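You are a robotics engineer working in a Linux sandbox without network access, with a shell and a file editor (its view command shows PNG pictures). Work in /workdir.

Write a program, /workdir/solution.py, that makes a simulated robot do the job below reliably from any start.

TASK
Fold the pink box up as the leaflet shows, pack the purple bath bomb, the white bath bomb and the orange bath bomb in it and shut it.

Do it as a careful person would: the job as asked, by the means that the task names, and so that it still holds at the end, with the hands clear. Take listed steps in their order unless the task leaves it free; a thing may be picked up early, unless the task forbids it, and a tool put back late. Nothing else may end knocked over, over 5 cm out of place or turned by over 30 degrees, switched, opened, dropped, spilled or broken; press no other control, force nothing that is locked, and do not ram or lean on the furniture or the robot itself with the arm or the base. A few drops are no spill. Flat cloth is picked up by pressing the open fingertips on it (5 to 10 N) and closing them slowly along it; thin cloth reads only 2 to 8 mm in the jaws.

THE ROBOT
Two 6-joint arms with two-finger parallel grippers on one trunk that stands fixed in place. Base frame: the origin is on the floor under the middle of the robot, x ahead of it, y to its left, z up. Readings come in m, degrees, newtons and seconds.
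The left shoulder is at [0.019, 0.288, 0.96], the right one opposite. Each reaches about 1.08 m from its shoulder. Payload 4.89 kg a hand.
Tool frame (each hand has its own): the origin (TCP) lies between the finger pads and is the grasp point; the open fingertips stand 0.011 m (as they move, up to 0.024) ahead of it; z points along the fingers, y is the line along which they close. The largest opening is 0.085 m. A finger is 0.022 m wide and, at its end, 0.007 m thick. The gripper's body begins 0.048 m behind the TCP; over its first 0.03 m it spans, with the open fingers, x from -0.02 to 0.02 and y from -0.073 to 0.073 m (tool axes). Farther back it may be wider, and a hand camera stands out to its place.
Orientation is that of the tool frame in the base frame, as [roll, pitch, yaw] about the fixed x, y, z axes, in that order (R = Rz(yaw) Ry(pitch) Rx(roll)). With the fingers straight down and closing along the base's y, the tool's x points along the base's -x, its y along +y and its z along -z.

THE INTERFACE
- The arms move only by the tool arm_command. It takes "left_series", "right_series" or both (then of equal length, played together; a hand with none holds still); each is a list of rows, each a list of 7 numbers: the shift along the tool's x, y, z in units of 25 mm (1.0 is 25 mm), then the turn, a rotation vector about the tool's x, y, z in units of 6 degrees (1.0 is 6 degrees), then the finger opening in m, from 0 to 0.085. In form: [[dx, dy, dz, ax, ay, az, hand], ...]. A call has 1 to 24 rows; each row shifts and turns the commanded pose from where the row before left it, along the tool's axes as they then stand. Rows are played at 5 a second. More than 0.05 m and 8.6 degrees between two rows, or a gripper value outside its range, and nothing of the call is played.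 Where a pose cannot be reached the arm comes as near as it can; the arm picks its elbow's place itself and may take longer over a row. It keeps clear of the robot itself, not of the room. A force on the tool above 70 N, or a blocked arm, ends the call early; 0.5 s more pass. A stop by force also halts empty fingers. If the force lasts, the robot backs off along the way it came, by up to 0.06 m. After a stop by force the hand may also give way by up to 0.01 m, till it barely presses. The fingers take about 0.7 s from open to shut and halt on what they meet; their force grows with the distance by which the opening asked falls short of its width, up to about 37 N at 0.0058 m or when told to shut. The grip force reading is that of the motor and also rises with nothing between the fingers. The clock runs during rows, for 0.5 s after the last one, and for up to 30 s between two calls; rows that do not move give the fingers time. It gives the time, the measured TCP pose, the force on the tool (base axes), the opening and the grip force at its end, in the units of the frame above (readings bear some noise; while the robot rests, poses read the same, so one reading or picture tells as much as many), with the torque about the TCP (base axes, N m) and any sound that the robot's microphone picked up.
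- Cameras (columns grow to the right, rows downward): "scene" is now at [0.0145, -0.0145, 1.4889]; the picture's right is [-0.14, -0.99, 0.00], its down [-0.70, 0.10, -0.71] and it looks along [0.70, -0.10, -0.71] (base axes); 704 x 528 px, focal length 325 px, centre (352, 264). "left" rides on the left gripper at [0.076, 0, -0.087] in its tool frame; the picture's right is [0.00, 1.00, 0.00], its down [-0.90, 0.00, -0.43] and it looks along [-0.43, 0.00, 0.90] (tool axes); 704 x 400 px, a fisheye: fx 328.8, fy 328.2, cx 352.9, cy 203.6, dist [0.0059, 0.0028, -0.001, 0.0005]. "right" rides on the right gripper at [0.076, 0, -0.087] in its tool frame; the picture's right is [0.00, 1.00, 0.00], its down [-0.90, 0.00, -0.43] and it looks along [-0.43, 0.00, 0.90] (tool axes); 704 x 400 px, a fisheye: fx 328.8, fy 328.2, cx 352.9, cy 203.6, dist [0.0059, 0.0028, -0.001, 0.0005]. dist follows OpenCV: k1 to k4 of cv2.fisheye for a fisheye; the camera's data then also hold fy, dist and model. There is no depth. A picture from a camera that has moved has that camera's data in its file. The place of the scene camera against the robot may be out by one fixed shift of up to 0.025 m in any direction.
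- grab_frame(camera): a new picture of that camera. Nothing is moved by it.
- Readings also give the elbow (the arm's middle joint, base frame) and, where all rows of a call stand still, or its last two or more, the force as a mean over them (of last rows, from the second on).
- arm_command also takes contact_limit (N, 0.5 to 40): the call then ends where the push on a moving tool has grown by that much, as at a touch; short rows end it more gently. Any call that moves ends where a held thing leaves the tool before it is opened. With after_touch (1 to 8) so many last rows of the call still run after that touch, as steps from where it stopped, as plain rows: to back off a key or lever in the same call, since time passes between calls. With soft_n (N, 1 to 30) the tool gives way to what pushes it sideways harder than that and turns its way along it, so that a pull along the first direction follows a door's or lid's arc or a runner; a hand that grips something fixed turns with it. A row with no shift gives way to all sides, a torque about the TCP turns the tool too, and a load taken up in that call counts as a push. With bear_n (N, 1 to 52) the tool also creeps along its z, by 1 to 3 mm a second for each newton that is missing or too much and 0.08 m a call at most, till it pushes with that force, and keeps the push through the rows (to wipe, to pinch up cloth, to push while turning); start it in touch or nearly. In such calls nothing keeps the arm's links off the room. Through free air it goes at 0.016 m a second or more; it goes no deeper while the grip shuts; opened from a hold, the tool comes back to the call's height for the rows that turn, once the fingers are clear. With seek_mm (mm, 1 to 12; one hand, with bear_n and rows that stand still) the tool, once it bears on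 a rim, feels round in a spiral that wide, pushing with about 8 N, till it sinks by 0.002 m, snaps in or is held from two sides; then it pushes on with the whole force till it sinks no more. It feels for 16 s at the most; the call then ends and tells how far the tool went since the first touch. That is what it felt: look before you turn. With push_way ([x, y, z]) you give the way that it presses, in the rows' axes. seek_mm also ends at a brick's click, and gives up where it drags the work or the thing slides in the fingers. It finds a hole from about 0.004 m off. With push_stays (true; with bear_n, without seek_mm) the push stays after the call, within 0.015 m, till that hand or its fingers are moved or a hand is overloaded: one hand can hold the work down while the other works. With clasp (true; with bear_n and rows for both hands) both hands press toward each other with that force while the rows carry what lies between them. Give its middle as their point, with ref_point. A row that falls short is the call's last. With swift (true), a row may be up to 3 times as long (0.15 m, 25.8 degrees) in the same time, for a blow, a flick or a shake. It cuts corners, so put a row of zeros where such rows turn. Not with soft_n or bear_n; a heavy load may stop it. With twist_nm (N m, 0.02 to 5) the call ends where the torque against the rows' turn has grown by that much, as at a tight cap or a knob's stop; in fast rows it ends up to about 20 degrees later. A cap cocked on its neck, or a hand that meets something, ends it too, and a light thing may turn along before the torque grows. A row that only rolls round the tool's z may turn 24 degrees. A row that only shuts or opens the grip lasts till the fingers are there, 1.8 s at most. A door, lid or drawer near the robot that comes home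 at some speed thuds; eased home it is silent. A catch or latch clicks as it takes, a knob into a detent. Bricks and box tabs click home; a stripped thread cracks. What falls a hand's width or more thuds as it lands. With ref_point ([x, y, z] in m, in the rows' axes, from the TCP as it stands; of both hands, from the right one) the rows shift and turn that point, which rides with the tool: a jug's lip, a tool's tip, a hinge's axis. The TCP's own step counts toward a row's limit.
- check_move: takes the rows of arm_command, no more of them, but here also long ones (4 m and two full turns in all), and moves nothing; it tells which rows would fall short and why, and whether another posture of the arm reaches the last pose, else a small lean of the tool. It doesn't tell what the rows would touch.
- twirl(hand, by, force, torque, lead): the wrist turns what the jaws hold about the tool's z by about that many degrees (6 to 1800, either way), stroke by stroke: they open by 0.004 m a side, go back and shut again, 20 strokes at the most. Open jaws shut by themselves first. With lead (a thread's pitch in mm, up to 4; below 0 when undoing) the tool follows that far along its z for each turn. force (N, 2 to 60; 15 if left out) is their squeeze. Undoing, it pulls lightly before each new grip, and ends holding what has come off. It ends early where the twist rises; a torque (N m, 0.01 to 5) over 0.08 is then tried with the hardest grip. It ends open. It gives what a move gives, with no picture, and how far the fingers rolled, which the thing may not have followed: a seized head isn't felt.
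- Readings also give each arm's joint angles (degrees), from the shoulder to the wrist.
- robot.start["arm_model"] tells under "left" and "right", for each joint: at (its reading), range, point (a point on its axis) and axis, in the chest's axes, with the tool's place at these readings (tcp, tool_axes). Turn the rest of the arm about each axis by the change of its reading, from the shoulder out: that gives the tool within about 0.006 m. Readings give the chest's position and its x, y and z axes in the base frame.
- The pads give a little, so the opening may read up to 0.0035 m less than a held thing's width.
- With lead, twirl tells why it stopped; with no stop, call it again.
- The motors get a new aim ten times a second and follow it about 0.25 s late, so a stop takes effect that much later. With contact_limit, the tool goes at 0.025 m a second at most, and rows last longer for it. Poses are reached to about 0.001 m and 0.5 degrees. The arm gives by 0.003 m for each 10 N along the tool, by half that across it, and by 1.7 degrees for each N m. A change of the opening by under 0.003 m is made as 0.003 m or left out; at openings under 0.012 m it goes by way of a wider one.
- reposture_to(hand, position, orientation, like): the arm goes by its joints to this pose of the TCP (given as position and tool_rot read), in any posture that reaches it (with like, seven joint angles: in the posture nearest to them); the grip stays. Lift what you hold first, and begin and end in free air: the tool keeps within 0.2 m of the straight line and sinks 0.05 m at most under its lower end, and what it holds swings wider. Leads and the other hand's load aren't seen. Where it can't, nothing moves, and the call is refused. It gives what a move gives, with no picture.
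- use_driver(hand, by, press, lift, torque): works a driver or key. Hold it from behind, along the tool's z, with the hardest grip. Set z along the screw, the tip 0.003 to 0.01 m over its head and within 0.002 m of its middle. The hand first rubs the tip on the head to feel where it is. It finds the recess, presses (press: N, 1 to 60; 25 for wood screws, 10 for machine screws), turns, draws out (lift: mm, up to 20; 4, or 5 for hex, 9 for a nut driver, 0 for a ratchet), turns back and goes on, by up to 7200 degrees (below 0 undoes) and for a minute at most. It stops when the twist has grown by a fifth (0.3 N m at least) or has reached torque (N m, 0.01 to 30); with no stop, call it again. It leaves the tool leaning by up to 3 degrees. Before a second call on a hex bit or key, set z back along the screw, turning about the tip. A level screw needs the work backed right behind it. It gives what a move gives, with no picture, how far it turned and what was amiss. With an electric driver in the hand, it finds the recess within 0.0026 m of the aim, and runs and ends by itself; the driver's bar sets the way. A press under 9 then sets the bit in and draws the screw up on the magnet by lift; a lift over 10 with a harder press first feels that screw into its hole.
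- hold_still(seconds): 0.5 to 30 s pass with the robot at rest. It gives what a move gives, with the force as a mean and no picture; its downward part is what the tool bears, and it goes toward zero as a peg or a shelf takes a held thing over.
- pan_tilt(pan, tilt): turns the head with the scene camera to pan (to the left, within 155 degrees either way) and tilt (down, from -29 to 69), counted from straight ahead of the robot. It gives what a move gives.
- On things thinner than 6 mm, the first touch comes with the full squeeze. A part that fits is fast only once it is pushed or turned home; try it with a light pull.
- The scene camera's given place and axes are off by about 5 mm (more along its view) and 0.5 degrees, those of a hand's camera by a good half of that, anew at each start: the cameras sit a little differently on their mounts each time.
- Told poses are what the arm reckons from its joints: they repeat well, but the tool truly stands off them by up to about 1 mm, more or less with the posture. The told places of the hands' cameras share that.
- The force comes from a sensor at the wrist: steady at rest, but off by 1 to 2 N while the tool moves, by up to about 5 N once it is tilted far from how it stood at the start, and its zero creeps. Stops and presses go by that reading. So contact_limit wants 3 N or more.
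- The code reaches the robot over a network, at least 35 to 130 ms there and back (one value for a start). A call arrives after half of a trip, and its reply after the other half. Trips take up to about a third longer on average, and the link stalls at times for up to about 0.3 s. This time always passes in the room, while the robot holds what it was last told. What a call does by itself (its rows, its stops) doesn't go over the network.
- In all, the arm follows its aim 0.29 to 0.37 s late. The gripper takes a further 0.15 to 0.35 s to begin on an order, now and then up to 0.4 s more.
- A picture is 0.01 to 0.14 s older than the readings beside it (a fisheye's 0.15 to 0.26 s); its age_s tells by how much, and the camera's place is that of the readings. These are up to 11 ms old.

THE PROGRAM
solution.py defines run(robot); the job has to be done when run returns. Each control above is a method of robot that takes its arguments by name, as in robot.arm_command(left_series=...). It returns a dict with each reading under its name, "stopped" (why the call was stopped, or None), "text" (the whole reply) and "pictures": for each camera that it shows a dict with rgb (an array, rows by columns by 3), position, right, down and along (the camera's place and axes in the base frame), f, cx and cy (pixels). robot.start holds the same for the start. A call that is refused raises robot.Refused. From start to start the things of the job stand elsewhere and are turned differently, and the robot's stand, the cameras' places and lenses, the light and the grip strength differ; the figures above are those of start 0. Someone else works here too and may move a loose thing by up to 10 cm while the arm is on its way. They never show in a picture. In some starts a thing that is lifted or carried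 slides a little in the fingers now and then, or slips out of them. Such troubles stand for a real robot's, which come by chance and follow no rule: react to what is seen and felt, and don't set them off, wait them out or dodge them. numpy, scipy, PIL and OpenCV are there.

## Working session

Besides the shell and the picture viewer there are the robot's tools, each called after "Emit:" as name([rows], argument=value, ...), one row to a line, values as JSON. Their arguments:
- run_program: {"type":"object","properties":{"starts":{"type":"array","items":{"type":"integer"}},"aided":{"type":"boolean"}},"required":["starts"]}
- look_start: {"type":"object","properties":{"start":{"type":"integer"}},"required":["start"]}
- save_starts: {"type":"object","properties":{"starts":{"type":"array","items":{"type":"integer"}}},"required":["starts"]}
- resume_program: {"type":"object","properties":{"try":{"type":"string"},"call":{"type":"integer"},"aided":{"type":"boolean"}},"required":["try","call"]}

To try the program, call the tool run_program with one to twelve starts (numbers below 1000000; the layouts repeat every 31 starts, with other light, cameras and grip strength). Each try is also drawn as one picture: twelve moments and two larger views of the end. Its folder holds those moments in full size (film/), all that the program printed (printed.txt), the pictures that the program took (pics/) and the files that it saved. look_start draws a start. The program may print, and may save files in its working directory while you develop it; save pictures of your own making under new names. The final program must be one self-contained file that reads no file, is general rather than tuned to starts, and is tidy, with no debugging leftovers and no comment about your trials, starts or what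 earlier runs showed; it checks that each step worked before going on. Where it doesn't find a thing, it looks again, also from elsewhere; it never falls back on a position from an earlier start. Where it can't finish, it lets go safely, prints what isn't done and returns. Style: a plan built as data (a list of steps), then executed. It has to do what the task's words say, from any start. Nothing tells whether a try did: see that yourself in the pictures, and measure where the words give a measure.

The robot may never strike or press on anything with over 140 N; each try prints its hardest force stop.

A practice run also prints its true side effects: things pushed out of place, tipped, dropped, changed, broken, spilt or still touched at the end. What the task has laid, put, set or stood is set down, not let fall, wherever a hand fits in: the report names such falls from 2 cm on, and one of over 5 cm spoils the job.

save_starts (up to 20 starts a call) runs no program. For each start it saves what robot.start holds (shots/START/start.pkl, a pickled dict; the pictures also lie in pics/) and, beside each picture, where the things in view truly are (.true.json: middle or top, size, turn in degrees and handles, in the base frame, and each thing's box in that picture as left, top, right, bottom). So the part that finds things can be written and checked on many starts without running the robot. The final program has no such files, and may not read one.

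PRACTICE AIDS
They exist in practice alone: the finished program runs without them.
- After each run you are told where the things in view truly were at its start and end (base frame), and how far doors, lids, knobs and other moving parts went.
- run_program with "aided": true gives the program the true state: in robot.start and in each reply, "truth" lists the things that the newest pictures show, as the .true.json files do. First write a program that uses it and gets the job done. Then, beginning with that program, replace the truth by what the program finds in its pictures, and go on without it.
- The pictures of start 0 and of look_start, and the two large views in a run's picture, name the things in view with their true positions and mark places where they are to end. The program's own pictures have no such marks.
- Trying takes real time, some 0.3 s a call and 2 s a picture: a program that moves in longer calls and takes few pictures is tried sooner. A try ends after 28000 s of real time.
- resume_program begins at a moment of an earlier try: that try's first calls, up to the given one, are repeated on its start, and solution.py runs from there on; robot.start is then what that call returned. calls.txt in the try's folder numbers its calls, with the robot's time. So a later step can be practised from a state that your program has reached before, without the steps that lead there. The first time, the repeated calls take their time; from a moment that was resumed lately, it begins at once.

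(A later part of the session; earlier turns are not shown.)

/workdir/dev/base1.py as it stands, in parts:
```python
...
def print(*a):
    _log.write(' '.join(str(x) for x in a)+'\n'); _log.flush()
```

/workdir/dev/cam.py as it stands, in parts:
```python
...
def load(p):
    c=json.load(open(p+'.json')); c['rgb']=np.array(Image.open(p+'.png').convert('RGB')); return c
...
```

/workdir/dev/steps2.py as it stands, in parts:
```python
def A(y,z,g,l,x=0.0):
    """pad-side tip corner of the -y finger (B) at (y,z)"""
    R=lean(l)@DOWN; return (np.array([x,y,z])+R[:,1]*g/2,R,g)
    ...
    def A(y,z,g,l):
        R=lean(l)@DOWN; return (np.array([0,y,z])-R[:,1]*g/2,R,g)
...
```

```bash
cd /workdir; for r in 027 038 040; do echo "== $r"; sed -n '/^def run(robot)/,$p' runs/$r*/solution.py; done; ls runs; cat dev/cam.py; cat dev/mont.py
```

```text
== 027
def run(robot):
    b=Bot(robot); b.boxframe(); h='right'
    raise2(b,h)
    for y,z in [(-0.070,0.023),(-0.076,0.023),(-0.080,0.023),(-0.083,0.023),(-0.083,0.019),(-0.083,0.015),(-0.083,0.011),(-0.083,0.007),(-0.083,0.003)]:
        b.path(h,[OX(y,z,0,-1)],step=0.003,tag=f'{y}'); b.ang()
    b.snap('left')
    b.path('right',[OX(-0.05,0.016,0,-1)],step=0.005); b.ang(); b.snap('left')
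== 038
def run(robot):
    b=Bot(robot); b.boxframe(); h='left'
    b.go('right',[0,-0.04,0.12]); 
    b.p['left']=b.p['left']-[0,0,0.022]
    lift(b,'left',0.13); b.sync('left'); b.go('left',[0,0.33,0.15],lean(-15)@rot(Z,-90)@DOWN); b.snap('left'); b.snap(); b.boxframe()
    b.go('right',[0,0.19,0.13],lean(30)@DOWN); b.sync('right')
    press(b,'right',(0,0.19),lean(30)@DOWN)
    RL=lean(-15)@rot(Z,-90)@DOWN
    flap3(b,'left',(-0.077,0.235),(-1,0),0.042,RL,95,0); b.boxframe()
    flap3(b,'left',(0.077,0.235),(1,0),0.042,RL,160); b.boxframe()
    flap3(b,'left',(0,0.3008),(0,1),0.042,DOWN,167); b.snap('left'); b.snap()
    lift(b,'right',0.13); b.sync('right'); b.boxframe()
    r='right'; l=15
    b.path(r,[OX(-0.083,0.12,l)]); b.sync(r); b.path(r,[OX(-0.083,0.062,l)]); b.path(r,[OX(-0.083,0.057-0.016,l)],step=0.004,tag='press'); b.snap(); b.boxframe()
    L=0.2156
    b.path(h,[LX(0.312,0.10,0)]); b.sync(h)
    b.path(h,[LX(0.312,0.02,0),LX(0.312,0.0005,0),LX(0.0866+L-0.004,0.0,0)],step=0.01,tag='edge'); b.ang()
    b.path(h,[LX(0.0866+r*cosd(a),r*sind(a),np.interp(a,[0,90],[0,10])) for a,r in [(5,.211),(10,.211),(20,.211),(30,.211),(40,.2105),(50,.21),(55,.209),(60,.208)]],step=0.02,tag='up'); b.ang()
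    b.last=b.r.hold_still(seconds=5); b.note(b.last); b.log(h,'held'); b.ang()
    b.path(h,[LX(0.0866+r*cosd(a),r*sind(a),10) for a,r in [(50,.21),(40,.211),(30,.213),(25,0.218),(20,0.235)]],step=0.02); b.snap()
== 040
def run(robot):
    b=Bot(robot); b.boxframe(); h='left'; b.g['right']=0.0; b.g['left']=0.0
    b.p['right']=b.p['right']-[0,0,0.0138]
    a=0.031; dx=X*(-0.0784+a)
    sh=lambda w:(w[0]+dx,)+w[1:]
    b.path(h,[sh(LX(0.315,0.04,25))]); b.sync(h)
    b.path(h,[sh(LX(0.315,0.013,25)),sh(LX(0.28,0.013,25))]); b.ang()
    b.path(h,[V(bw,lid,s,135-bw-lid,0,0.0,a) for bw,lid,s in [(5,12,.125),(15,16,.118),(30,20,.12),(45,25,.123),(60,30,.126),(72,33,.13),(76,33,.13)]],step=0.015,tag='up'); b.ang()
    b.path(h,[V(76,33,.13,26,0,g,a) for g in (.01,.02,.03,.04,.05,.06,.063,.063)],tag='open'); b.ang()
    for k in [(76,33,.13,26,40),(76,33,.13,26,55),(77,33,.13,25,70),(78,33,.131,24,85),(79,33,.132,23,100),(80,33,.132,22,108),(84,34,.134,17,108),(86,42,.135,7,108),(88,50,.135,0,108),(88,62,.135,0,108),(88,62,.135,0,85),(88,62,.135,0,60)]:
        b.path(h,[VW(*k)],step=0.015,tag=str(k)); b.ang()
    b.path(h,[V(88,63,.135,0,-8,.06,a)]); b.snap()
    b.path(h,[V(88,64,.135,0,-8,g,a) for g in (.055,.04,.03,.02,.01,0,0)],tag='shut'); b.ang()
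    b.path(h,[V(88,73,.135,0,0,0,a)]); b.ang()
    b.path('right',[OX(-0.083,0.07,15),OX(-0.2,0.1,15)],step=0.01,tag='off'); b.ang()
    for k in (82,88,92,94):
        b.path(h,[V(90,k,.135,0,0,0,a)],step=0.015,tag=str(k)); b.ang()
    b.last=b.r.hold_still(seconds=10); b.note(b.last); b.log(h,'held'); b.ang()
    b.path(h,[V(90,85,.135,0,0,0,a)]); b.ang()
    b.path(h,[V(90,40,.135,20,0,0,a)]); b.snap('right'); b.snap()
    b.last=b.r.hold_still(seconds=30); b.note(b.last); b.log(h,'held'); b.ang()
003_start0
004_start1
005_start1
006_start1
007_start1
008_start1
009_start1
010_start1
011_start1
012_start1
013_start1
014_start1
015_start1
016_start1
017_start1
018_start1
019_start1
020_start1
021_start1
022_start1
023_start1
024_start1
025_start1
026_start1
027_start1
028_start1
029_start1
030_start1
031_start1
032_start1
033_start1
034_start1
035_start1
036_start1
037_start1
038_start1
039_start1
040_start1
import numpy as np, cv2, json, pickle
from PIL import Image
def project(c,P):
    d=np.asarray(P,float)-np.asarray(c['position'])
    x,y,z=d@np.asarray(c['right']),d@np.asarray(c['down']),d@np.asarray(c['along'])
    if c.get('model')=='fisheye':
        r=np.hypot(x,y)+1e-12; t=np.arctan2(r,z); k=c['dist']
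        td=t*(1+k[0]*t**2+k[1]*t**4+k[2]*t**6+k[3]*t**8)
        return np.stack([c['cx']+c['f']*td*x/r,c['cy']+c['fy']*td*y/r],-1)
    z=np.maximum(z,1e-6)
    return np.stack([c['cx']+c['f']*x/z,c['cy']+c['f']*y/z],-1)
def load(p):
    c=json.load(open(p+'.json')); c['rgb']=np.array(Image.open(p+'.png').convert('RGB')); return c
def boxR(yaw):
    y=np.radians(yaw); return np.array([[np.cos(y),-np.sin(y),0],[np.sin(y),np.cos(y),0],[0,0,1]])
def rectify(c,ctr,yaw,z,xr,yr,res):
    xs=np.arange(xr[1],xr[0],-res); ys=np.arange(yr[1],yr[0],-res)
    X,Y=np.meshgrid(xs,ys,indexing='ij')
    P=np.stack([X,Y,0*X],-1)@boxR(yaw).T+[ctr[0],ctr[1],z]
    uv=project(c,P).astype(np.float32)
    return cv2.remap(c['rgb'],uv[...,0]-0.5,uv[...,1]-0.5,cv2.INTER_CUBIC)
import sys,glob,os,numpy as np
from PIL import Image,ImageDraw
# usage: mont.py run [first] [count] [cols] [scale]
run=sorted(glob.glob('runs/'+sys.argv[1]+'*'))[-1] if sys.argv[1]!='-' else sorted(glob.glob('runs/*'))[-1]
fs=[f for f in sorted(glob.glob(run+'/pics/*.png'),key=lambda f:(int(os.path.basename(f).split('_')[0]),f)) if not os.path.basename(f).startswith('000')]
a=int(sys.argv[2]) if len(sys.argv)>2 else 0; n=int(sys.argv[3]) if len(sys.argv)>3 else 6; cols=int(sys.argv[4]) if len(sys.argv)>4 else 2; sc=float(sys.argv[5]) if len(sys.argv)>5 else 1
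print(run,len(fs))
fs=fs[a:][:n]; W,Hh=int(704*sc),int(400*sc)
M=Image.new('RGB',(W*cols,Hh*((len(fs)+cols-1)//cols)))
for i,f in enumerate(fs):
    im=Image.open(f).convert('RGB')
    im=im.crop((176,164,528,364)) if 'scene' in f else im.rotate(180)
    im=im.resize((W,Hh),Image.LANCZOS); ImageDraw.Draw(im).text((4,4),os.path.basename(f),fill=(255,255,0))
    M.paste(im,(W*(i%cols),Hh*(i//cols)))
M.save('v/m.png')
```

View /workdir/start0/pics/000_scene.png

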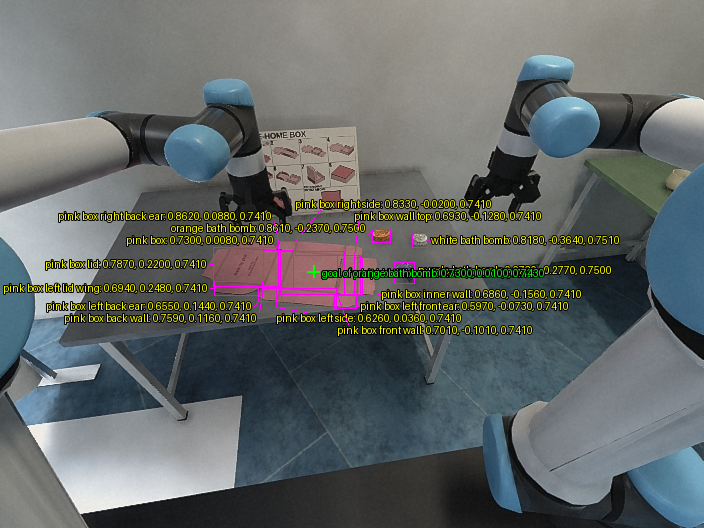

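```bash
cd /workdir; cat dev/maps.py; python3 - <<'E'
import json,pickle
s=pickle.load(open('shots/0/start.pkl','rb'))
print(s.keys())
import pprint
pprint.pprint(s['arm_model']['left'],width=200)
print({k:(v if k!='rgb' else v.shape) for k,v in s['pictures']['left'].items()})
print({k:(v if k!='rgb' else v.shape) for k,v in s['pictures']['scene'].items()})
t=json.load(open('shots/0/pics/000_scene.true.json'))
t=t['things'] if isinstance(t,dict) else t
for k in t: print(k)
E
```

```text
import sys,json,glob,numpy as np,cv2
sys.path.insert(0,'dev'); from cam import *
from PIL import Image
res=0.004; xr=(0.35,1.45); yr=(-0.6,0.8)
def px(p): return (int((yr[1]-p[1])/res),int((xr[1]-p[0])/res))
ims=[]
for s in range(31):
    f=glob.glob(f'shots/{s}/pics/*scene.png')[0][:-4]
    c=load(f); t=json.load(open(f+'.true.json')); t=t.get('things',t) if isinstance(t,dict) else t
    T={k['name']:k for k in t}
    im=rectify(c,(0,0),0,0.74,xr,yr,res).copy()
    for sy,col in((1,(255,255,0)),(-1,(0,255,255))):
        cv2.circle(im,px((0.06,0.42*sy)),int(0.91/res),col,1)
    b=T['pink box']; R=boxR(b['yaw'])[:2,:2]
    out=np.array([(-.133,-.14),(-.08,-.14),(-.08,-.19),(.08,-.19),(.08,-.14),(.133,-.14),(.133,.14),(.12,.29),(.07,.343),(-.07,.343),(-.12,.29),(-.133,.14)])@R.T+b['centre'][:2]
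    cv2.polylines(im,[np.array([px(p) for p in out])],True,(255,0,255),1)
    for n,k in T.items():
        if 'bomb' in n and 'centre' in k and not n.startswith('goal'): cv2.circle(im,px(k['centre']),7,(255,0,0),1)
    cv2.putText(im,f"{s} {b['yaw']:.0f}",(4,16),0,0.55,(0,255,0),2)
    ims.append(im)
ims.append(ims[-1]*0)
for k in range(2):
    Image.fromarray(np.vstack([np.hstack(ims[16*k+4*r:16*k+4*r+4]) for r in range(4)])).save(f'v/map{k}.png')
dict_keys(['stopped', 'text', 'time_s', 'left_position', 'left_tool_rot', 'left_contact_force', 'left_moment', 'left_finger_gap', 'left_gripper_force', 'left_joint angles', 'left_elbow', 'right_position', 'right_tool_rot', 'right_contact_force', 'right_moment', 'right_finger_gap', 'right_gripper_force', 'right_joint angles', 'right_elbow', 'chest position', 'chest axes', 'head pan, tilt', 'pictures', 'arm_model'])
{'at': [17.14, 18.79, 0.0, 85.46, 104.31, 89.83, 17.13],
 'axis': [[0.0, 0.0, -1.0], [0.2946, 0.9556, 0.0], [0.0, 0.0, 0.0], [0.2946, 0.9556, 0.0], [-0.2946, -0.9556, 0.0], [0.9556, -0.2946, 0.0009], [0.0, 0.0031, 1.0]],
 'point': [[0.06, 0.42, 0.0], [0.0193, 0.2881, 0.0], [0.0193, 0.2881, 0.0], [0.1888, 0.373, 0.4023], [0.5518, 0.261, 0.3058], [0.5144, 0.1397, 0.3058], [0.61, 0.1099, 0.2059]],
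 'range': [[-170.0, 170.0], [-95.0, 112.0], [0.0, 0.0], [2.0, 164.0], [-66.0, 273.0], [-170.0, 170.0], [-175.0, 175.0]],
 'slides': [False, False, False, False, False, False, False],
 'tcp': [0.61, 0.1095, 0.0639],
 'tool_axes': [[-1.0, 0.0001, 0.0], [0.0001, 1.0, -0.0031], [0.0, -0.0031, -1.0]]}
{'position': array([0.5335, 0.1095, 1.1111]), 'right': array([ 2.0e-04,  1.0e+00, -3.6e-03]), 'down': array([0.9025, 0.0015, 0.4307]), 'along': array([ 0.4307, -0.0033, -0.9025]), 'f': 328.8, 'cx': 352.9, 'cy': 203.6, 'fy': 328.2, 'dist': array([ 0.0059,  0.0028, -0.001 ,  0.0005]), 'model': 'fisheye', 'age_s': 0.187, 'rgb': (400, 704, 3)}
{'position': array([ 0.0145, -0.0145,  1.4889]), 'right': array([-0.142 , -0.9899,  0.    ]), 'down': array([-0.6994,  0.1004, -0.7076]), 'along': array([ 0.7004, -0.1005, -0.7066]), 'f': 325.3, 'cx': 352.0, 'cy': 264.0, 'age_s': 0.027, 'rgb': (528, 704, 3)}
{'name': 'pink box', 'centre': [0.73, 0.008, 0.741], 'size': [0.163, 0.173, 0.003], 'yaw': -15.0, 'tilt': 0, 'foot_top_z': [0.74, 0.743], 'box': [280, 251, 344, 294]}
{'name': 'purple bath bomb', 'centre': [0.673, -0.277, 0.75], 'size': [0.054, 0.066, 0.021], 'yaw': 125.0, 'tilt': 0, 'foot_top_z': [0.74, 0.761], 'box': [394, 262, 414, 283]}
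{'name': 'pink box inside', 'top': [0.73, 0.01, 0.743], 'size': [0.136, 0.136], 'yaw': -15.0}
{'name': 'white bath bomb', 'centre': [0.818, -0.364, 0.751], 'size': [0.049, 0.049, 0.022], 'yaw': 29.0, 'tilt': 0, 'foot_top_z': [0.74, 0.762], 'box': [412, 233, 427, 247]}
{'name': 'orange bath bomb', 'centre': [0.861, -0.237, 0.75], 'size': [0.063, 0.043, 0.021], 'yaw': 94.0, 'tilt': 0, 'foot_top_z': [0.74, 0.761], 'box': [372, 229, 390, 242]}
{'name': 'pink box left back ear', 'centre': [0.655, 0.144, 0.741], 'handles': [[0.671, 0.162, 0.741]], 'moves': 'turns', 'axis': [0.97, -0.26, 0.0], 'pivot': [0.647, 0.116, 0.741], 'now': 0.0, 'shut_open': [90.0, 0.0], 'box': [258, 287, 281, 301]}
{'name': 'pink box left side', 'centre': [0.626, 0.036, 0.741], 'moves': 'turns', 'axis': [0.26, 0.97, 0.0], 'pivot': [0.651, 0.029, 0.741], 'now': -0.0, 'shut_open': [90.0, 0.0], 'box': [276, 288, 336, 307]}
{'name': 'pink box back wall', 'centre': [0.759, 0.116, 0.741], 'moves': 'turns', 'axis': [0.97, -0.26, 0.0], 'pivot': [0.752, 0.092, 0.741], 'now': -0.0, 'shut_open': [90.0, 0.0], 'box': [263, 250, 293, 288]}
{'name': 'pink box left lid wing', 'centre': [0.694, 0.248, 0.741], 'handles': [[0.682, 0.263, 0.741]], 'moves': 'turns', 'axis': [0.26, 0.97, 0.0], 'pivot': [0.712, 0.24, 0.741], 'now': 0.0, 'shut_open': [90.0, 0.0], 'box': [214, 281, 262, 295]}
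{'name': 'pink box left front ear', 'centre': [0.597, -0.073, 0.741], 'handles': [[0.601, -0.098, 0.741]], 'moves': 'turns', 'axis': [-0.97, 0.26, 0.0], 'pivot': [0.604, -0.045, 0.741], 'now': -0.0, 'shut_open': [90.0, 0.0], 'box': [334, 294, 356, 308]}
{'name': 'pink box lid', 'centre': [0.787, 0.22, 0.741], 'moves': 'turns', 'axis': [0.97, -0.26, 0.0], 'pivot': [0.766, 0.141, 0.741], 'now': 0.0, 'shut_open': [90.0, 0.0], 'box': [213, 247, 278, 286]}
{'name': 'pink box front wall', 'centre': [0.701, -0.101, 0.741], 'moves': 'turns', 'axis': [-0.97, 0.26, 0.0], 'pivot': [0.707, -0.076, 0.741], 'now': -0.0, 'shut_open': [90.0, 0.0], 'box': [337, 255, 360, 295]}
{'name': 'pink box wall top', 'centre': [0.693, -0.128, 0.741], 'moves': 'turns', 'axis': [-0.97, 0.26, 0.0], 'pivot': [0.694, -0.125, 0.741], 'now': -0.0, 'shut_open': [90.0, 0.0], 'box': [354, 257, 362, 294]}
{'name': 'pink box right back ear', 'centre': [0.862, 0.088, 0.741], 'handles': [[0.864, 0.11, 0.741]], 'moves': 'turns', 'axis': [0.97, -0.26, 0.0], 'pivot': [0.855, 0.06, 0.741], 'now': 0.0, 'shut_open': [90.0, 0.0], 'box': [278, 241, 297, 251]}
{'name': 'pink box right side', 'centre': [0.833, -0.02, 0.741], 'moves': 'turns', 'axis': [-0.26, -0.97, 0.0], 'pivot': [0.809, -0.013, 0.741], 'now': -0.0, 'shut_open': [90.0, 0.0], 'box': [295, 241, 345, 255]}
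{'name': 'pink box inner wall', 'centre': [0.686, -0.156, 0.741], 'handles': [[0.681, -0.172, 0.741]], 'moves': 'turns', 'axis': [-0.97, 0.26, 0.0], 'pivot': [0.692, -0.132, 0.741], 'now': -0.0, 'shut_open': [90.0, 0.0], 'box': [357, 257, 377, 295]}
```

View /workdir/v/map0.png

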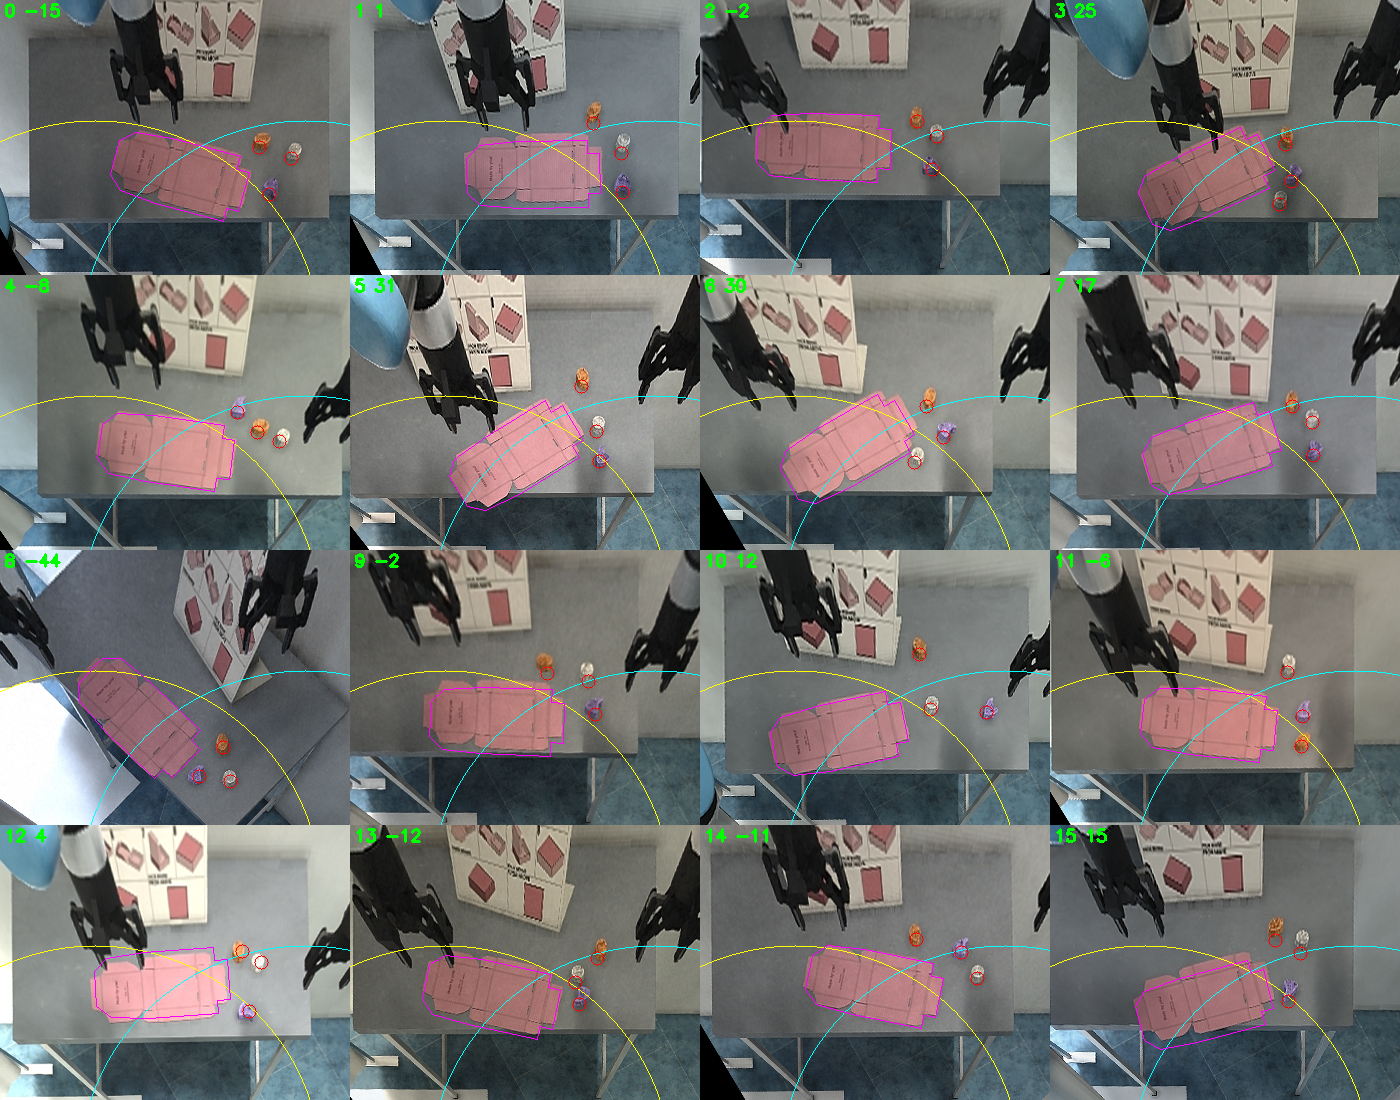

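View /workdir/v/map1.png

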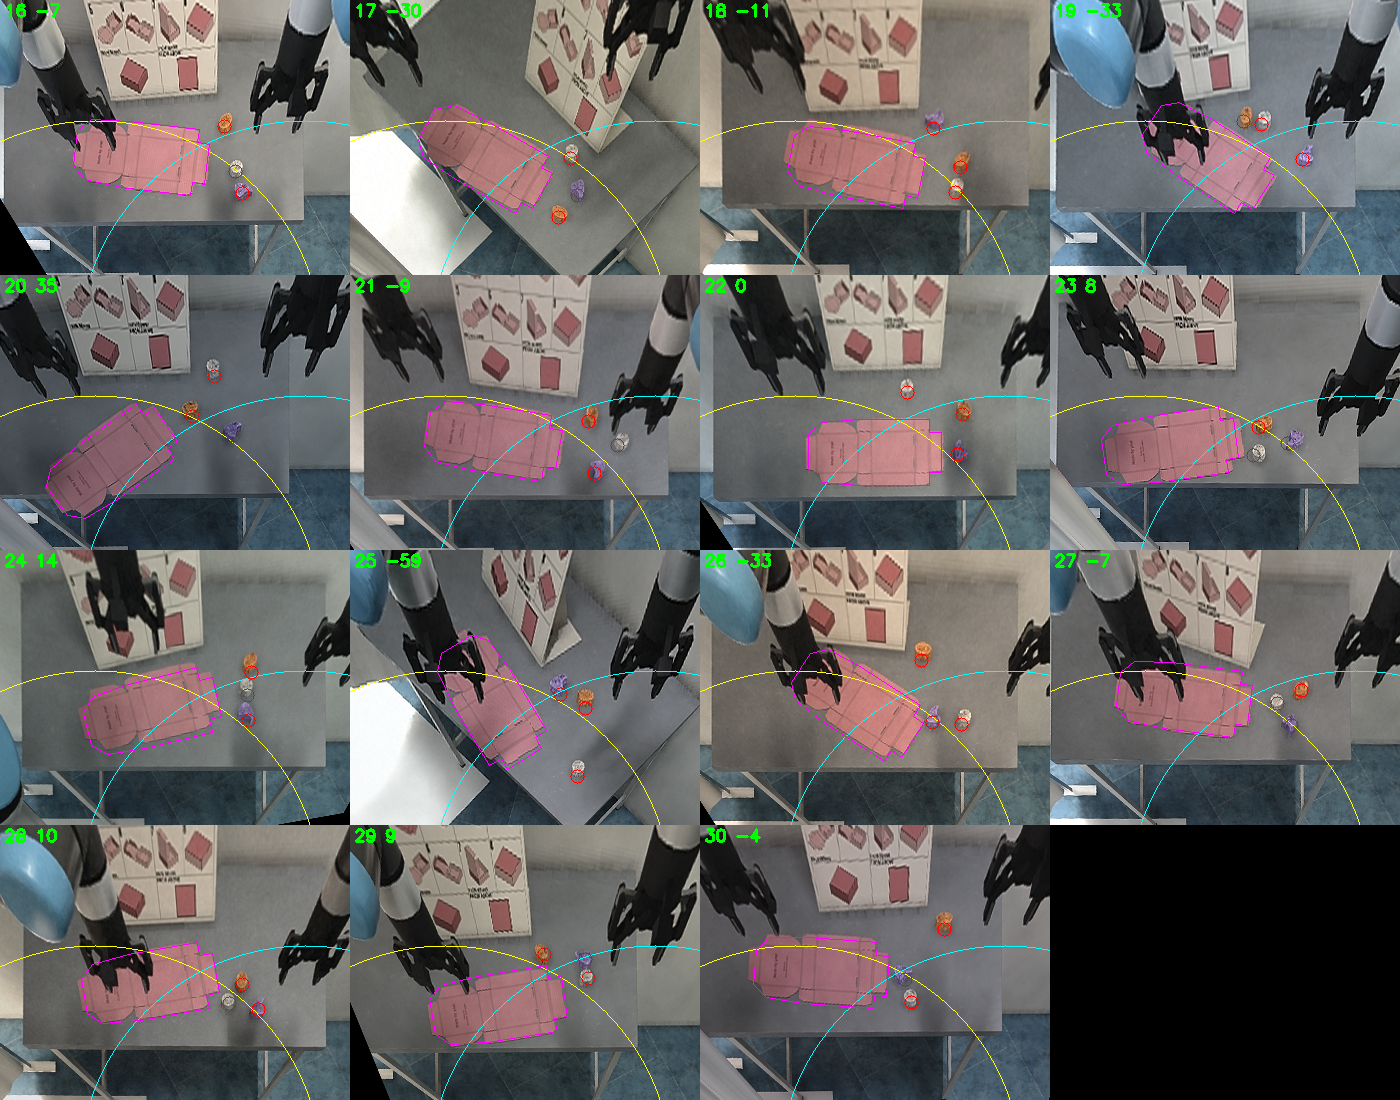

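```bash
cd /workdir; ls runs/040_start1 runs/040_start1/pics | head -40; tail -3 runs/038_start1/calls.txt | cut -c1-200; ls -l --time-style=full-iso runs/038_start1 | head; python3 - <<'E'
import json,pickle,glob,numpy as np
np.set_printoptions(precision=4,suppress=True,linewidth=200)
for s in range(31):
    st=pickle.load(open(f'shots/{s}/start.pkl','rb'))
    t=json.load(open(glob.glob(f'shots/{s}/pics/*scene.true.json')[0])); t=t['things'] if isinstance(t,dict) else t
    T={k['name']:k for k in t}
    o=''
    for c in('purple','white','orange'):
        k=T.get(c+' bath bomb')
        if k: o+=f" {c[0]}({k['centre'][0]:.2f},{k['centre'][1]:.2f} r{np.hypot(k['centre'][0]-.06,k['centre'][1]+.42):.2f} a{k['yaw']:.0f})"
    print(s,np.array(st['chest position']),T['pink box']['centre'][:2],T['pink box']['yaw'],o)
for h in('left','right'):
    m=st['arm_model'][h]; P=np.array(m['point']); A=np.array(m['axis'])
    print(h,(P-P[0])@A[1], np.linalg.norm(np.diff(P,axis=0),axis=1), np.linalg.norm(P[6]-m['tcp']), m['range'], m['at']); print(A)
E
```

```text
runs/040_start1:
calls.txt
film
film.png
log.txt
pics
printed.txt
solution.py

runs/040_start1/pics:
178_scene.json
178_scene.png
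197_scene.json
197_scene.png
209_right.json
209_right.png
210_scene.json
210_scene.png
138 340.7 s hold_still
139 343.3 s arm_command
140 343.5 s grab_frame
total 1320
-rw-r--r-- 1 agent agent    3190 1970-01-01 00:00:00.000000000 +0000 calls.txt
drwxr-xr-x 2 agent agent    4096 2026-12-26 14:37:11.492164130 +0000 film
-rw-r--r-- 1 agent agent 1305530 1970-01-01 00:00:00.000000000 +0000 film.png
-rw-r--r-- 1 agent agent    6541 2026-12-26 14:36:45.416163177 +0000 log.txt
drwxr-xr-x 2 agent agent    4096 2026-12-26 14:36:45.406318683 +0000 pics
-rw-r--r-- 1 agent agent       0 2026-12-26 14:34:09.693653315 +0000 printed.txt
-rw-r--r-- 1 agent agent   22919 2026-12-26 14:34:09.106148750 +0000 solution.py
0 [ 0.0001 -0.      0.96  ] [0.73, 0.008] -15.0  p(0.67,-0.28 r0.63 a125) w(0.82,-0.36 r0.76 a29) o(0.86,-0.24 r0.82 a94)
1 [ 0.0002 -0.      0.9603] [0.752, -0.011] 1.0  p(0.68,-0.29 r0.63 a148) w(0.84,-0.28 r0.79 a-41) o(0.95,-0.17 r0.93 a141)
2 [-0.0001  0.0001  0.9599] [0.859, 0.227] -2.0  p(0.77,-0.13 r0.77 a161) w(0.90,-0.15 r0.89 a-137) o(0.97,-0.07 r0.97 a169)
3 [0.     0.0001 0.9599] [0.759, 0.107] 25.0  p(0.73,-0.17 r0.71 a56) w(0.63,-0.12 r0.65 a132) o(0.87,-0.14 r0.86 a18)
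4 [-0.0001  0.0001  0.9601] [0.736, 0.061] -8.0  p(0.90,-0.15 r0.88 a-99) w(0.78,-0.32 r0.73 a-136) o(0.82,-0.23 r0.79 a84)
5 [-0.0001 -0.      0.9601] [0.76, 0.071] 31.0  p(0.70,-0.20 r0.68 a-72) w(0.82,-0.18 r0.80 a148) o(1.00,-0.13 r0.99 a-159)
6 [0.0001 0.0001 0.9599] [0.785, 0.145] 30.0  p(0.80,-0.17 r0.78 a-145) w(0.70,-0.06 r0.73 a-152) o(0.92,-0.11 r0.92 a166)
7 [-0.0001 -0.0001  0.9601] [0.77, 0.081] 17.0  p(0.73,-0.25 r0.69 a58) w(0.86,-0.25 r0.82 a-96) o(0.92,-0.17 r0.90 a-6)
8 [-0.    0.    0.96] [0.728, 0.19] -44.0  p(0.54,0.00 r0.64 a-113) w(0.52,-0.12 r0.55 a129) o(0.66,-0.10 r0.68 a0)
9 [0.0001 0.     0.96  ] [0.763, 0.135] -2.0  p(0.79,-0.18 r0.77 a-126) w(0.92,-0.15 r0.90 a119) o(0.96,0.01 r0.99 a85)
10 [-0.     -0.0001  0.96  ] [0.724, 0.169] 12.0  p(0.80,-0.35 r0.74 a-81) w(0.81,-0.12 r0.81 a-112) o(1.03,-0.08 r1.03 a29)
11 [-0.0001 -0.0001  0.9599] [0.748, 0.088] -6.0  p(0.78,-0.21 r0.75 a-96) w(0.96,-0.15 r0.94 a79) o(0.66,-0.20 r0.64 a-48)
12 [-0.0001  0.0001  0.96  ] [0.818, 0.075] 4.0  p(0.70,-0.20 r0.68 a158) w(0.90,-0.24 r0.86 a-12) o(0.95,-0.17 r0.92 a-176)
13 [0.0001 0.0001 0.96  ] [0.751, 0.161] -12.0  p(0.73,-0.12 r0.74 a61) w(0.82,-0.10 r0.83 a-15) o(0.92,-0.19 r0.89 a178)
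14 [0.     0.     0.9599] [0.794, 0.028] -11.0  p(0.94,-0.25 r0.90 a-114) w(0.84,-0.31 r0.78 a-56) o(0.99,-0.07 r1.00 a179)
15 [0.   0.   0.96] [0.744, 0.109] 15.0  p(0.74,-0.15 r0.73 a74) w(0.94,-0.20 r0.90 a56) o(0.99,-0.10 r0.98 a127)
16 [ 0.     -0.      0.9599] [0.816, 0.159] -7.0  p(0.68,-0.17 r0.67 a-170) w(0.76,-0.14 r0.76 a59) o(0.94,-0.10 r0.94 a-33)
17 [-0.0002 -0.      0.9601] [0.78, 0.194] -30.0  p(0.67,-0.11 r0.68 a120) w(0.81,-0.08 r0.83 a-9) o(0.58,-0.04 r0.65 a62)
18 [-0.0001  0.      0.96  ] [0.772, 0.1] -11.0  p(0.94,-0.13 r0.92 a13) w(0.68,-0.22 r0.65 a-55) o(0.78,-0.24 r0.74 a-51)
19 [-0.      0.      0.9597] [0.783, 0.106] -33.0  p(0.81,-0.21 r0.78 a-100) w(0.95,-0.05 r0.97 a-176) o(0.96,0.03 r1.01 a163)
20 [ 0.0001 -0.      0.9601] [0.742, 0.291] 35.0  p(0.81,-0.14 r0.80 a-132) w(1.04,-0.06 r1.05 a-31) o(0.89,0.03 r0.94 a-72)
21 [-0.0001  0.0001  0.9599] [0.779, 0.152] -9.0  p(0.65,-0.18 r0.64 a92) w(0.77,-0.27 r0.72 a-20) o(0.87,-0.15 r0.85 a-177)
22 [-0.0001 -0.      0.96  ] [0.741, 0.023] 0.0  p(0.73,-0.23 r0.70 a-66) w(0.98,-0.03 r1.00 a-106) o(0.89,-0.25 r0.85 a-140)
23 [-0.0001 -0.0001  0.9601] [0.771, 0.245] 8.0  p(0.78,-0.15 r0.77 a62) w(0.73,-0.01 r0.78 a150) o(0.84,-0.04 r0.87 a-72)
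24 [-0.0001 -0.      0.9602] [0.817, 0.117] 14.0  p(0.77,-0.19 r0.74 a148) w(0.87,-0.19 r0.84 a2) o(0.96,-0.20 r0.93 a-37)
25 [0.0001 0.0001 0.96  ] [0.778, 0.199] -59.0  p(0.87,-0.04 r0.90 a-126) w(0.55,-0.11 r0.58 a-154) o(0.82,-0.14 r0.81 a80)
26 [-0.     -0.0002  0.9601] [0.792, 0.108] -33.0  p(0.76,-0.13 r0.76 a-92) w(0.75,-0.24 r0.71 a-128) o(1.01,-0.09 r1.00 a78)
27 [ 0.   -0.    0.96] [0.85, 0.187] -7.0  p(0.75,-0.16 r0.73 a111) w(0.84,-0.11 r0.84 a-85) o(0.89,-0.20 r0.86 a-48)
28 [-0.0002  0.      0.9601] [0.824, 0.124] 10.0  p(0.71,-0.23 r0.68 a-102) w(0.73,-0.12 r0.74 a175) o(0.81,-0.17 r0.79 a175)
29 [ 0.0001 -0.      0.9601] [0.735, 0.131] 9.0  p(0.91,-0.14 r0.90 a-11) w(0.84,-0.15 r0.82 a87) o(0.93,0.02 r0.98 a-145)
30 [0.0001 0.     0.9601] [0.859, 0.238] -4.0  p(0.83,-0.02 r0.87 a-159) w(0.74,-0.05 r0.78 a-175) o(1.03,-0.18 r1.00 a-84)
left [ 0.     -0.138  -0.138  -0.007  -0.007  -0.134  -0.1341] [0.138  0.     0.4448 0.392  0.127  0.1414] 0.142 [[-170.0, 170.0], [-95.0, 112.0], [0.0, 0.0], [2.0, 164.0], [-66.0, 273.0], [-170.0, 170.0], [-175.0, 175.0]] [-8.28, 22.32, 0.0, 87.52, 109.85, 89.97, -8.28]
[[ 0.      0.     -1.    ]
 [-0.1441  0.9896  0.    ]
 [ 0.      0.      0.    ]
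 [-0.1441  0.9896  0.    ]
 [ 0.1441 -0.9896  0.    ]
 [ 0.9896  0.1441  0.0001]
 [-0.0002  0.0004  1.    ]]
right [0.     0.138  0.138  0.007  0.007  0.134  0.1339] [0.138  0.     0.4448 0.3921 0.127  0.1414] 0.14200003521126325 [[-170.0, 170.0], [-95.0, 112.0], [0.0, 0.0], [2.0, 164.0], [-66.0, 273.0], [-170.0, 170.0], [-175.0, 175.0]] [4.26, 13.5, 0.0, 88.46, 101.96, 90.02, 4.28]
[[ 0.      0.      1.    ]
 [-0.0744  0.9972  0.    ]
 [ 0.      0.      0.    ]
 [-0.0744  0.9972  0.    ]
 [ 0.0744 -0.9972  0.    ]
 [-0.9972 -0.0744  0.    ]
 [ 0.0001 -0.0003 -1.    ]]
```

```bash
cd /workdir; cat runs/*/log.txt | grep -oE "g[0-9.]+ +[a-zA-Z].*" | sed -E 's/^g[0-9.]+ +//; s/[0-9.]+/N/g' | sort | uniq -c | sort -rn | head -30 | cut -c1-260; sed "s/'//g" runs/027_start1/log.txt | cut -c1-230 | head -40
```

```text
    158 dRN
      2 stopped in row N (right hand): the force on the tool changed by as mu
      2 stopped in row N (left hand): the held thing left the tool; the comman
      1 stopped in row N (right hand): the force on the tool changed by as muc
      1 stopped in row N (left hand): the force on the tool changed by as much
      1 left hand out of reach, approached as far as the arm can: row N (row N: the arm would meet the other arm; short by N m and N degrees) dRN
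      1 left hand out of reach, approached as far as the arm can: row N (row N: joint N at its end (N is at the shoulder); short by N m and N degrees)
      1 heard: click, click
194s  r tip[   0.  -215.5   56.2] err[ 0.  -0.1 -0. ] F[ 0.   0.1 -0.7] g0.0 
196s  r tip[  -0.3 -187.4    6.4] err[-0.3 -0.1  0.2] F[ 0.1 -2.6  0.3] g0.0 
     {fw: 2.0, iw: 29.8, lbe: 88.2, lfe: 88.0, ls: 86.6, rbe: 88.3, rfe: 86.8, rs: 87.0, wt: 3.1} box [0. 0. 1.] -0.0 0
201s up r tip[ -0.7 -82.7  81. ] err[-0.7 -0.6  1.1] F[ 1.2 -1.7  2. ] g0.0 
     {fw: 84.5, iw: 37.1, lbe: 88.2, lfe: 89.0, ls: 86.6, rbe: 88.3, rfe: 89.0, rs: 86.8, wt: 7.3} box [0. 0. 1.] -0.0 0
206s ph240 r tip[ -0.7 -49.9  27. ] err[-0.7  2.4  1.3] F[1.5 5.3 1.3] g0.0 
     {fw: 90.2, iw: 131.7, lbe: 88.2, lfe: 89.7, ls: 87.3, rbe: 88.3, rfe: 89.7, rs: 87.3, wt: 14.1} box [0. 0. 1.] -0.0 0
207s -0.07 r tip[ -1.  -53.7  24.4] err[-1.   5.3  1.4] F[ 0.5 10.1  0.4] g0.0  dR0.9
     {fw: 90.5, iw: 131.6, lbe: 88.2, lfe: 89.8, ls: 87.7, rbe: 88.3, rfe: 89.8, rs: 87.7, wt: 21.7} box [0. 0. 1.] -0.0 0
208s -0.076 r tip[ -1.4 -59.   23.4] err[-1.4  6.   0.4] F[ 0.1 12.  -1.8] g0.0  dR0.9
     {fw: 90.5, iw: 129.6, lbe: 88.2, lfe: 89.8, ls: 88.1, lid: -0.5, rbe: 88.3, rfe: 89.8, rs: 88.1, wt: 32.0} box [ 0. -1.  1.] -0.0 0
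210s -0.08 r tip[ -1.6 -62.8  21.8] err[-1.6  6.2 -1.2] F[-0.5 12.8 -3.4] g0.0  dR0.9
     {fw: 90.6, iw: 127.4, lbe: 88.2, lfe: 89.9, ls: 88.4, lid: -0.5, rbe: 88.3, rfe: 89.9, rs: 88.4, wt: 41.2} box [ 0. -1.  1.] -0.0 0
211s -0.083 r tip[ -1.7 -65.6  21.7] err[-1.7  6.4 -1.3] F[-0.1 12.8 -3.7] g0.0  dR0.9
     {fw: 90.6, iw: 125.7, lbe: 88.2, lfe: 89.9, ls: 88.6, lid: -0.5, rbe: 88.3, rfe: 89.9, rs: 88.6, wt: 47.4} box [ 0. -1.  1.] -0.0 0
212s -0.083 r tip[ -1.5 -67.5  21. ] err[-1.5  4.5  2. ] F[-0.   8.7  1.9] g0.0 
     {fw: 90.6, iw: 123.7, lbe: 88.2, lfe: 90.0, ls: 88.7, lid: -0.5, rbe: 88.3, rfe: 90.0, rs: 88.7, wt: 52.8} box [ 0. -2.  1.] -0.0 0
214s -0.083 r tip[ -1.1 -68.5  18.1] err[-1.1  3.5  3.1] F[-2.   5.9  5.8] g0.0 
     {fw: 90.6, iw: 121.8, lbe: 88.2, lfe: 90.0, ls: 88.8, lid: -0.5, rbe: 88.3, rfe: 90.0, rs: 88.8, wt: 56.9} box [ 0. -2.  1.] -0.0 0
215s -0.083 r tip[ -1.1 -68.7  17.8] err[-1.1  3.3  6.8] F[-4.6  5.7 13. ] g0.0 
     {fw: 90.5, iw: 120.4, lbe: 88.2, lfe: 90.0, ls: 88.8, lid: -0.5, rbe: 88.3, rfe: 90.0, rs: 88.8, wt: 58.8} box [ 0. -2.  1.] -0.0 0
216s -0.083 r tip[ -0.8 -69.   16.1] err[-0.8  3.   9.1] F[-6.2  5.5 16.3] g0.0 
     {fw: 89.8, iw: 105.8, lbe: 88.2, lfe: 89.6, ls: 88.7, lid: -0.5, rbe: 88.3, rfe: 89.6, rs: 88.8, wt: 74.4} box [ 0. -2.  1.] -0.0 0
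217s -0.083 r tip[ -0.7 -69.   15.3] err[-0.7  3.  12.3] F[-5.6  4.6 22.7] g0.0  heard: click, click
     {fw: 89.6, iw: 99.7, lbe: 88.2, lfe: 89.6, ls: 88.7, lid: -0.5, rbe: 88.3, rfe: 89.6, rs: 88.8, wt: 80.7} box [ 0. -2.  1.] -0.0 0
     left {fw: 89.6, iw: 99.7, lbe: 88.2, lfe: 89.6, ls: 88.7, lid: -0.5, rbe: 88.3, rfe: 89.6, rs: 88.8, wt: 80.7} box [ 0. -2.  1.] -0.0 0
220s  r tip[ -0.7 -38.8  16.2] err[-0.7  0.2  0.2] F[-0.  -0.3  0.5] g0.0 
     {fw: 89.5, iw: 99.2, lbe: 88.2, lfe: 89.6, ls: 88.7, lid: -0.5, rbe: 88.3, rfe: 89.6, rs: 88.8, wt: 79.9} box [ 0. -2.  1.] -0.0 0
     left {fw: 89.5, iw: 99.2, lbe: 88.2, lfe: 89.6, ls: 88.7, lid: -0.5, rbe: 88.3, rfe: 89.6, rs: 88.8, wt: 79.9} box [ 0. -2.  1.] -0.0 0
```

```bash
cd /workdir; sed "s/'//g" runs/038_start1/log.txt | tail -22 | cut -c1-200;  sed "s/'//g; s/fw: [0-9.]*, //; s/iw: [0-9.]*, //" runs/040_start1/log.txt | cut -c1-190 | head -24; for r in 038 039 040; do ls -l --time-style=full-iso runs/${r}_start1/{solution.py,log.txt} | awk '{print $7}'; tail -1 runs/${r}_start1/calls.txt; done
```

```text
304s over l tip[ -0.1 275.7  12.1] err[-0.1 -0.3  2.3] F[0.6 0.6 3.1] g0.0 
     BW-1 {iw: 99.3, lbe: 88.1, llw: 47.4, ls: 88.7, lf: 161.9, rbe: 88.2, rlw: 90.0, rs: 88.7, wt: 79.7} box [-0.  0.  2.] 0.0 0
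314s held l tip[ -0.3 275.8  11. ] F[-0.4  1.5  2.1] g0.0 
     BW-1 {iw: 99.4, lbe: 88.1, llw: 47.4, ls: 88.7, lf: 163.9, rbe: 88.2, rlw: 90.0, rs: 88.7, wt: 79.7} box [-0.  0.  2.] 0.0 0
317s  l tip[ -0.2 338.1  90.8] err[-0.2  0.3  0.8] F[1.  1.1 0.3] g0.0 
     BW-1 {iw: 99.4, lbe: 88.1, llw: 47.4, ls: 88.7, lf: 98.0, rbe: 88.2, rlw: 90.0, rs: 88.7, wt: 79.7} box [-0.  0.  2.] 0.0 0
     left BW-1 {iw: 99.4, lbe: 88.1, llw: 47.4, ls: 88.7, lf: 98.0, rbe: 88.2, rlw: 90.0, rs: 88.7, wt: 79.7} box [-0.  0.  2.] 0.0 0
     scene BW-1 {fw: 89.5, iw: 99.4, lbe: 88.1, llw: 47.4, ls: 88.7, lf: 98.0, rbe: 88.2, rlw: 90.0, rs: 88.7, wt: 79.7} box [-0.  0.  2.] 0.0 0
319s  r tip[ -4.3 189.7 110. ] err[-0.2  0.  -0.3] F[-0.4 -0.4 -0.1] g0.0 
322s  r tip[ -0.1 -94.1 116.8] err[-0.1 -0.5 -0.3] F[ 0.6 -0.3  0.2] g0.0 
323s  r tip[ -0.8 -93.6  59. ] err[-0.8  0.  -0.2] F[-0.2  0.1  0.7] g0.0 
325s press r tip[ -0.5 -93.3  52. ] err[-0.5  0.3 13.8] F[-8.  -1.3 29. ] g0.0  dR0.8
     scene BW0 {fw: 89.6, iw: 99.4, lbe: 88.1, llw: 47.4, ls: 88.7, lf: 98.0, rbe: 88.2, rlw: 89.9, rs: 88.7, wt: 79.7} box [0. 0. 2.] -0.0 0
329s  l tip[ -0.1 323.4 100. ] err[-0.1  0.4 -0. ] F[0.6 0.8 0.3] g0.0 
332s edge l tip[  0.3 313.2  -0.1] err[ 0.3  4.  -0.1] F[-0.4  9.   1.5] g0.0 
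     BW0 {fw: 89.7, iw: 99.4, lbe: 88.1, llw: 47.4, ls: 88.7, lf: 98.0, rbe: 88.2, rlw: 89.9, rs: 88.7, wt: 79.7} box [0. 0. 2.] -0.0 0
335s up l tip[  0.5 201.3 178.8] err[ 0.5 -0.2 -0. ] F[0.6 0.3 0.5] g0.0 
     BW2 {fw: 89.9, iw: 99.4, lbe: 88.1, llw: 47.2, ls: 88.7, lid: 8.8, lf: 97.7, rbe: 88.2, rlw: 89.9, rs: 88.7, wt: 79.6} box [ 0. -1.  1.] -0.0 0
341s held l tip[  0.6 201.5 178.8] F[0.7 0.3 0.5] g0.0 
     BW2 {fw: 89.9, iw: 99.4, lbe: 88.1, llw: 47.2, ls: 88.7, lid: 8.8, lf: 97.7, rbe: 88.1, rlw: 89.9, rs: 88.7, wt: 79.6} box [ 1. -1.  1.] -0.0 0
343s  l tip[ -0.  318.5  77.8] err[-0.   0.3 -0.6] F[ 0.5 -0.4  0.2] g0.0 
     scene BW2 {fw: 89.8, iw: 99.4, lbe: 88.1, llw: 47.2, ls: 88.7, lid: 8.8, lf: 97.7, rbe: 88.1, rlw: 89.9, rs: 88.7, wt: 79.6} box [ 1. -1.  1.] -0.0 0
345s  l tip[-47.1 325.   36.5] err[0.3 0.  1.2] F[-0.3 -1.9  0.3] g0.0 
346s  l tip[-48.5 290.4   7.6] err[-1.1  0.5 -0.8] F[-0.2  0.4  0.8] g0.0 
     BW3 {bw: 2.6, llw: 47.2, ls: 88.7, lid: 12.4, lf: 97.7, rbe: 88.1, rlw: 89.9, rs: 88.7, wt: 79.6} box [ 0. -0.  1.] -0.2 0
351s up l tip[-47.9  66.1 167.4] err[-0.5  0.4  0.8] F[-0.1 -2.5  1.3] g0.0 
     BW72 {bw: 70.9, llw: 47.2, ls: 88.8, lid: 38.4, lf: 97.7, rbe: 88.1, rlw: 89.9, rs: 88.8, wt: 79.6} box [ 0. -0.  3.] -0.2 1
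354s open l tip[-79.5  66.4 167.4] err[-0.6  0.7  0.8] F[-0.  -2.3  1. ] g62.8 
     BW75 {bw: 74.7, llw: 47.2, ls: 88.8, lid: 33.7, lf: 97.7, rbe: 88.4, rlw: 89.9, rs: 88.8, wt: 79.6} box [ 0. -0.  2.] -0.2 1
355s (76, 33, 0.13, 26, 40) l tip[-77.7  56.3 163.7] err[-0.7  1.   0.7] F[ 0.2 -1.7  0.2] g60.0 
     BW76 {bw: 75.2, llw: 47.2, ls: 88.8, lid: 32.7, lf: 97.7, rbe: 88.4, rlw: 89.9, rs: 88.8, wt: 79.6} box [ 0. -0.  2.] -0.2 1
357s (76, 33, 0.13, 26, 55) l tip[-75.   53.3 162.5] err[-0.4  1.2  0.7] F[-0.3 -1.3 -0.2] g57.6 
     BW76 {bw: 75.6, llw: 52.4, ls: 88.8, lid: 32.2, lf: 97.7, rbe: 88.4, rlw: 89.9, rs: 88.8, wt: 79.6} box [ 0. -0.  2.] -0.2 0
358s (77, 33, 0.13, 25, 70) l tip[-71.8  47.1 161.1] err[-0.5  0.3  0.8] F[-2.1 -0.9 -0.9] g53.2 
     BW77 {bw: 76.9, llw: 66.2, ls: 88.8, lid: 32.1, lf: 97.7, rbe: 88.6, rlw: 89.9, rs: 88.8, wt: 79.6} box [ 0. -0.  2.] -0.2 0
360s (78, 33, 0.131, 24, 85) l tip[-68.6  42.6 160.4] err[-1.1  0.4  0.6] F[-2.7 -0.4 -0.6] g49.2 
     BW80 {bw: 78.6, llw: 77.2, ls: 88.8, lid: 32.0, lf: 97.7, rbe: 88.7, rlw: 89.9, rs: 88.8, wt: 79.6} box [ 1. -0.  3.] -0.2 1
362s (79, 33, 0.132, 23, 100) l tip[-64.9  39.4 160.3] err[-1.4  0.9  0.7] F[-3.5  0.1 -2. ] g42.8 
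     BW81 {bw: 79.5, llw: 91.7, ls: 88.8, lid: 31.5, lf: 97.7, rbe: 88.8, rlw: 89.9, rs: 88.8, wt: 79.6} box [ 1. -0.  3.] -0.2 1
364s (80, 33, 0.132, 22, 108) l tip[-63.3  37.  159.3] err[-2.   1.1  0.6] F[-3.3 -0.8 -2.6] g39.6 
     BW81 {bw: 80.2, llw: 98.0, ls: 88.8, lid: 31.5, lf: 97.7, rbe: 88.8, rlw: 89.9, rs: 88.8, wt: 79.6} box [ 2. -0.  3.] -0.2 1
365s (84, 34, 0.134, 17, 108) l tip[-62.2  22.9 154.4] err[-1.7  0.9 -0.6] F[-3.9 -0.  -2.7] g39.2 
     BW86 {bw: 85.3, llw: 98.3, ls: 88.8, lid: 31.4, lf: 97.7, rbe: 89.2, rlw: 89.9, rs: 88.8, wt: 79.6} box [ 2. -0.  3.] -0.2 1
366s (86, 42, 0.135, 7, 108) l tip[-60.8   2.7 141.7] err[-1.9  0.3  0.5] F[-3.8 -0.3 -1.4] g39.2 
     BW92 {bw: 90.5, llw: 98.1, ls: 88.8, lid: 35.3, lf: 97.7, rbe: 90.0, rlw: 89.9, rs: 88.8, wt: 79.6} box [2. 1. 3.] -0.2 1
368s (88, 50, 0.135, 0, 108) l tip[-59.6 -13.1 125.7] err[-1.9  0.9  1.6] F[-2.6  0.2 -1.8] g39.6 
14:36:45.416163177
14:34:09.106148750
140 343.5 s grab_frame
14:44:29.563070737
14:38:29.770226883
168 425.5 s hold_still
14:48:25.044513892
14:45:58.641397698
171 432.8 s hold_still
```

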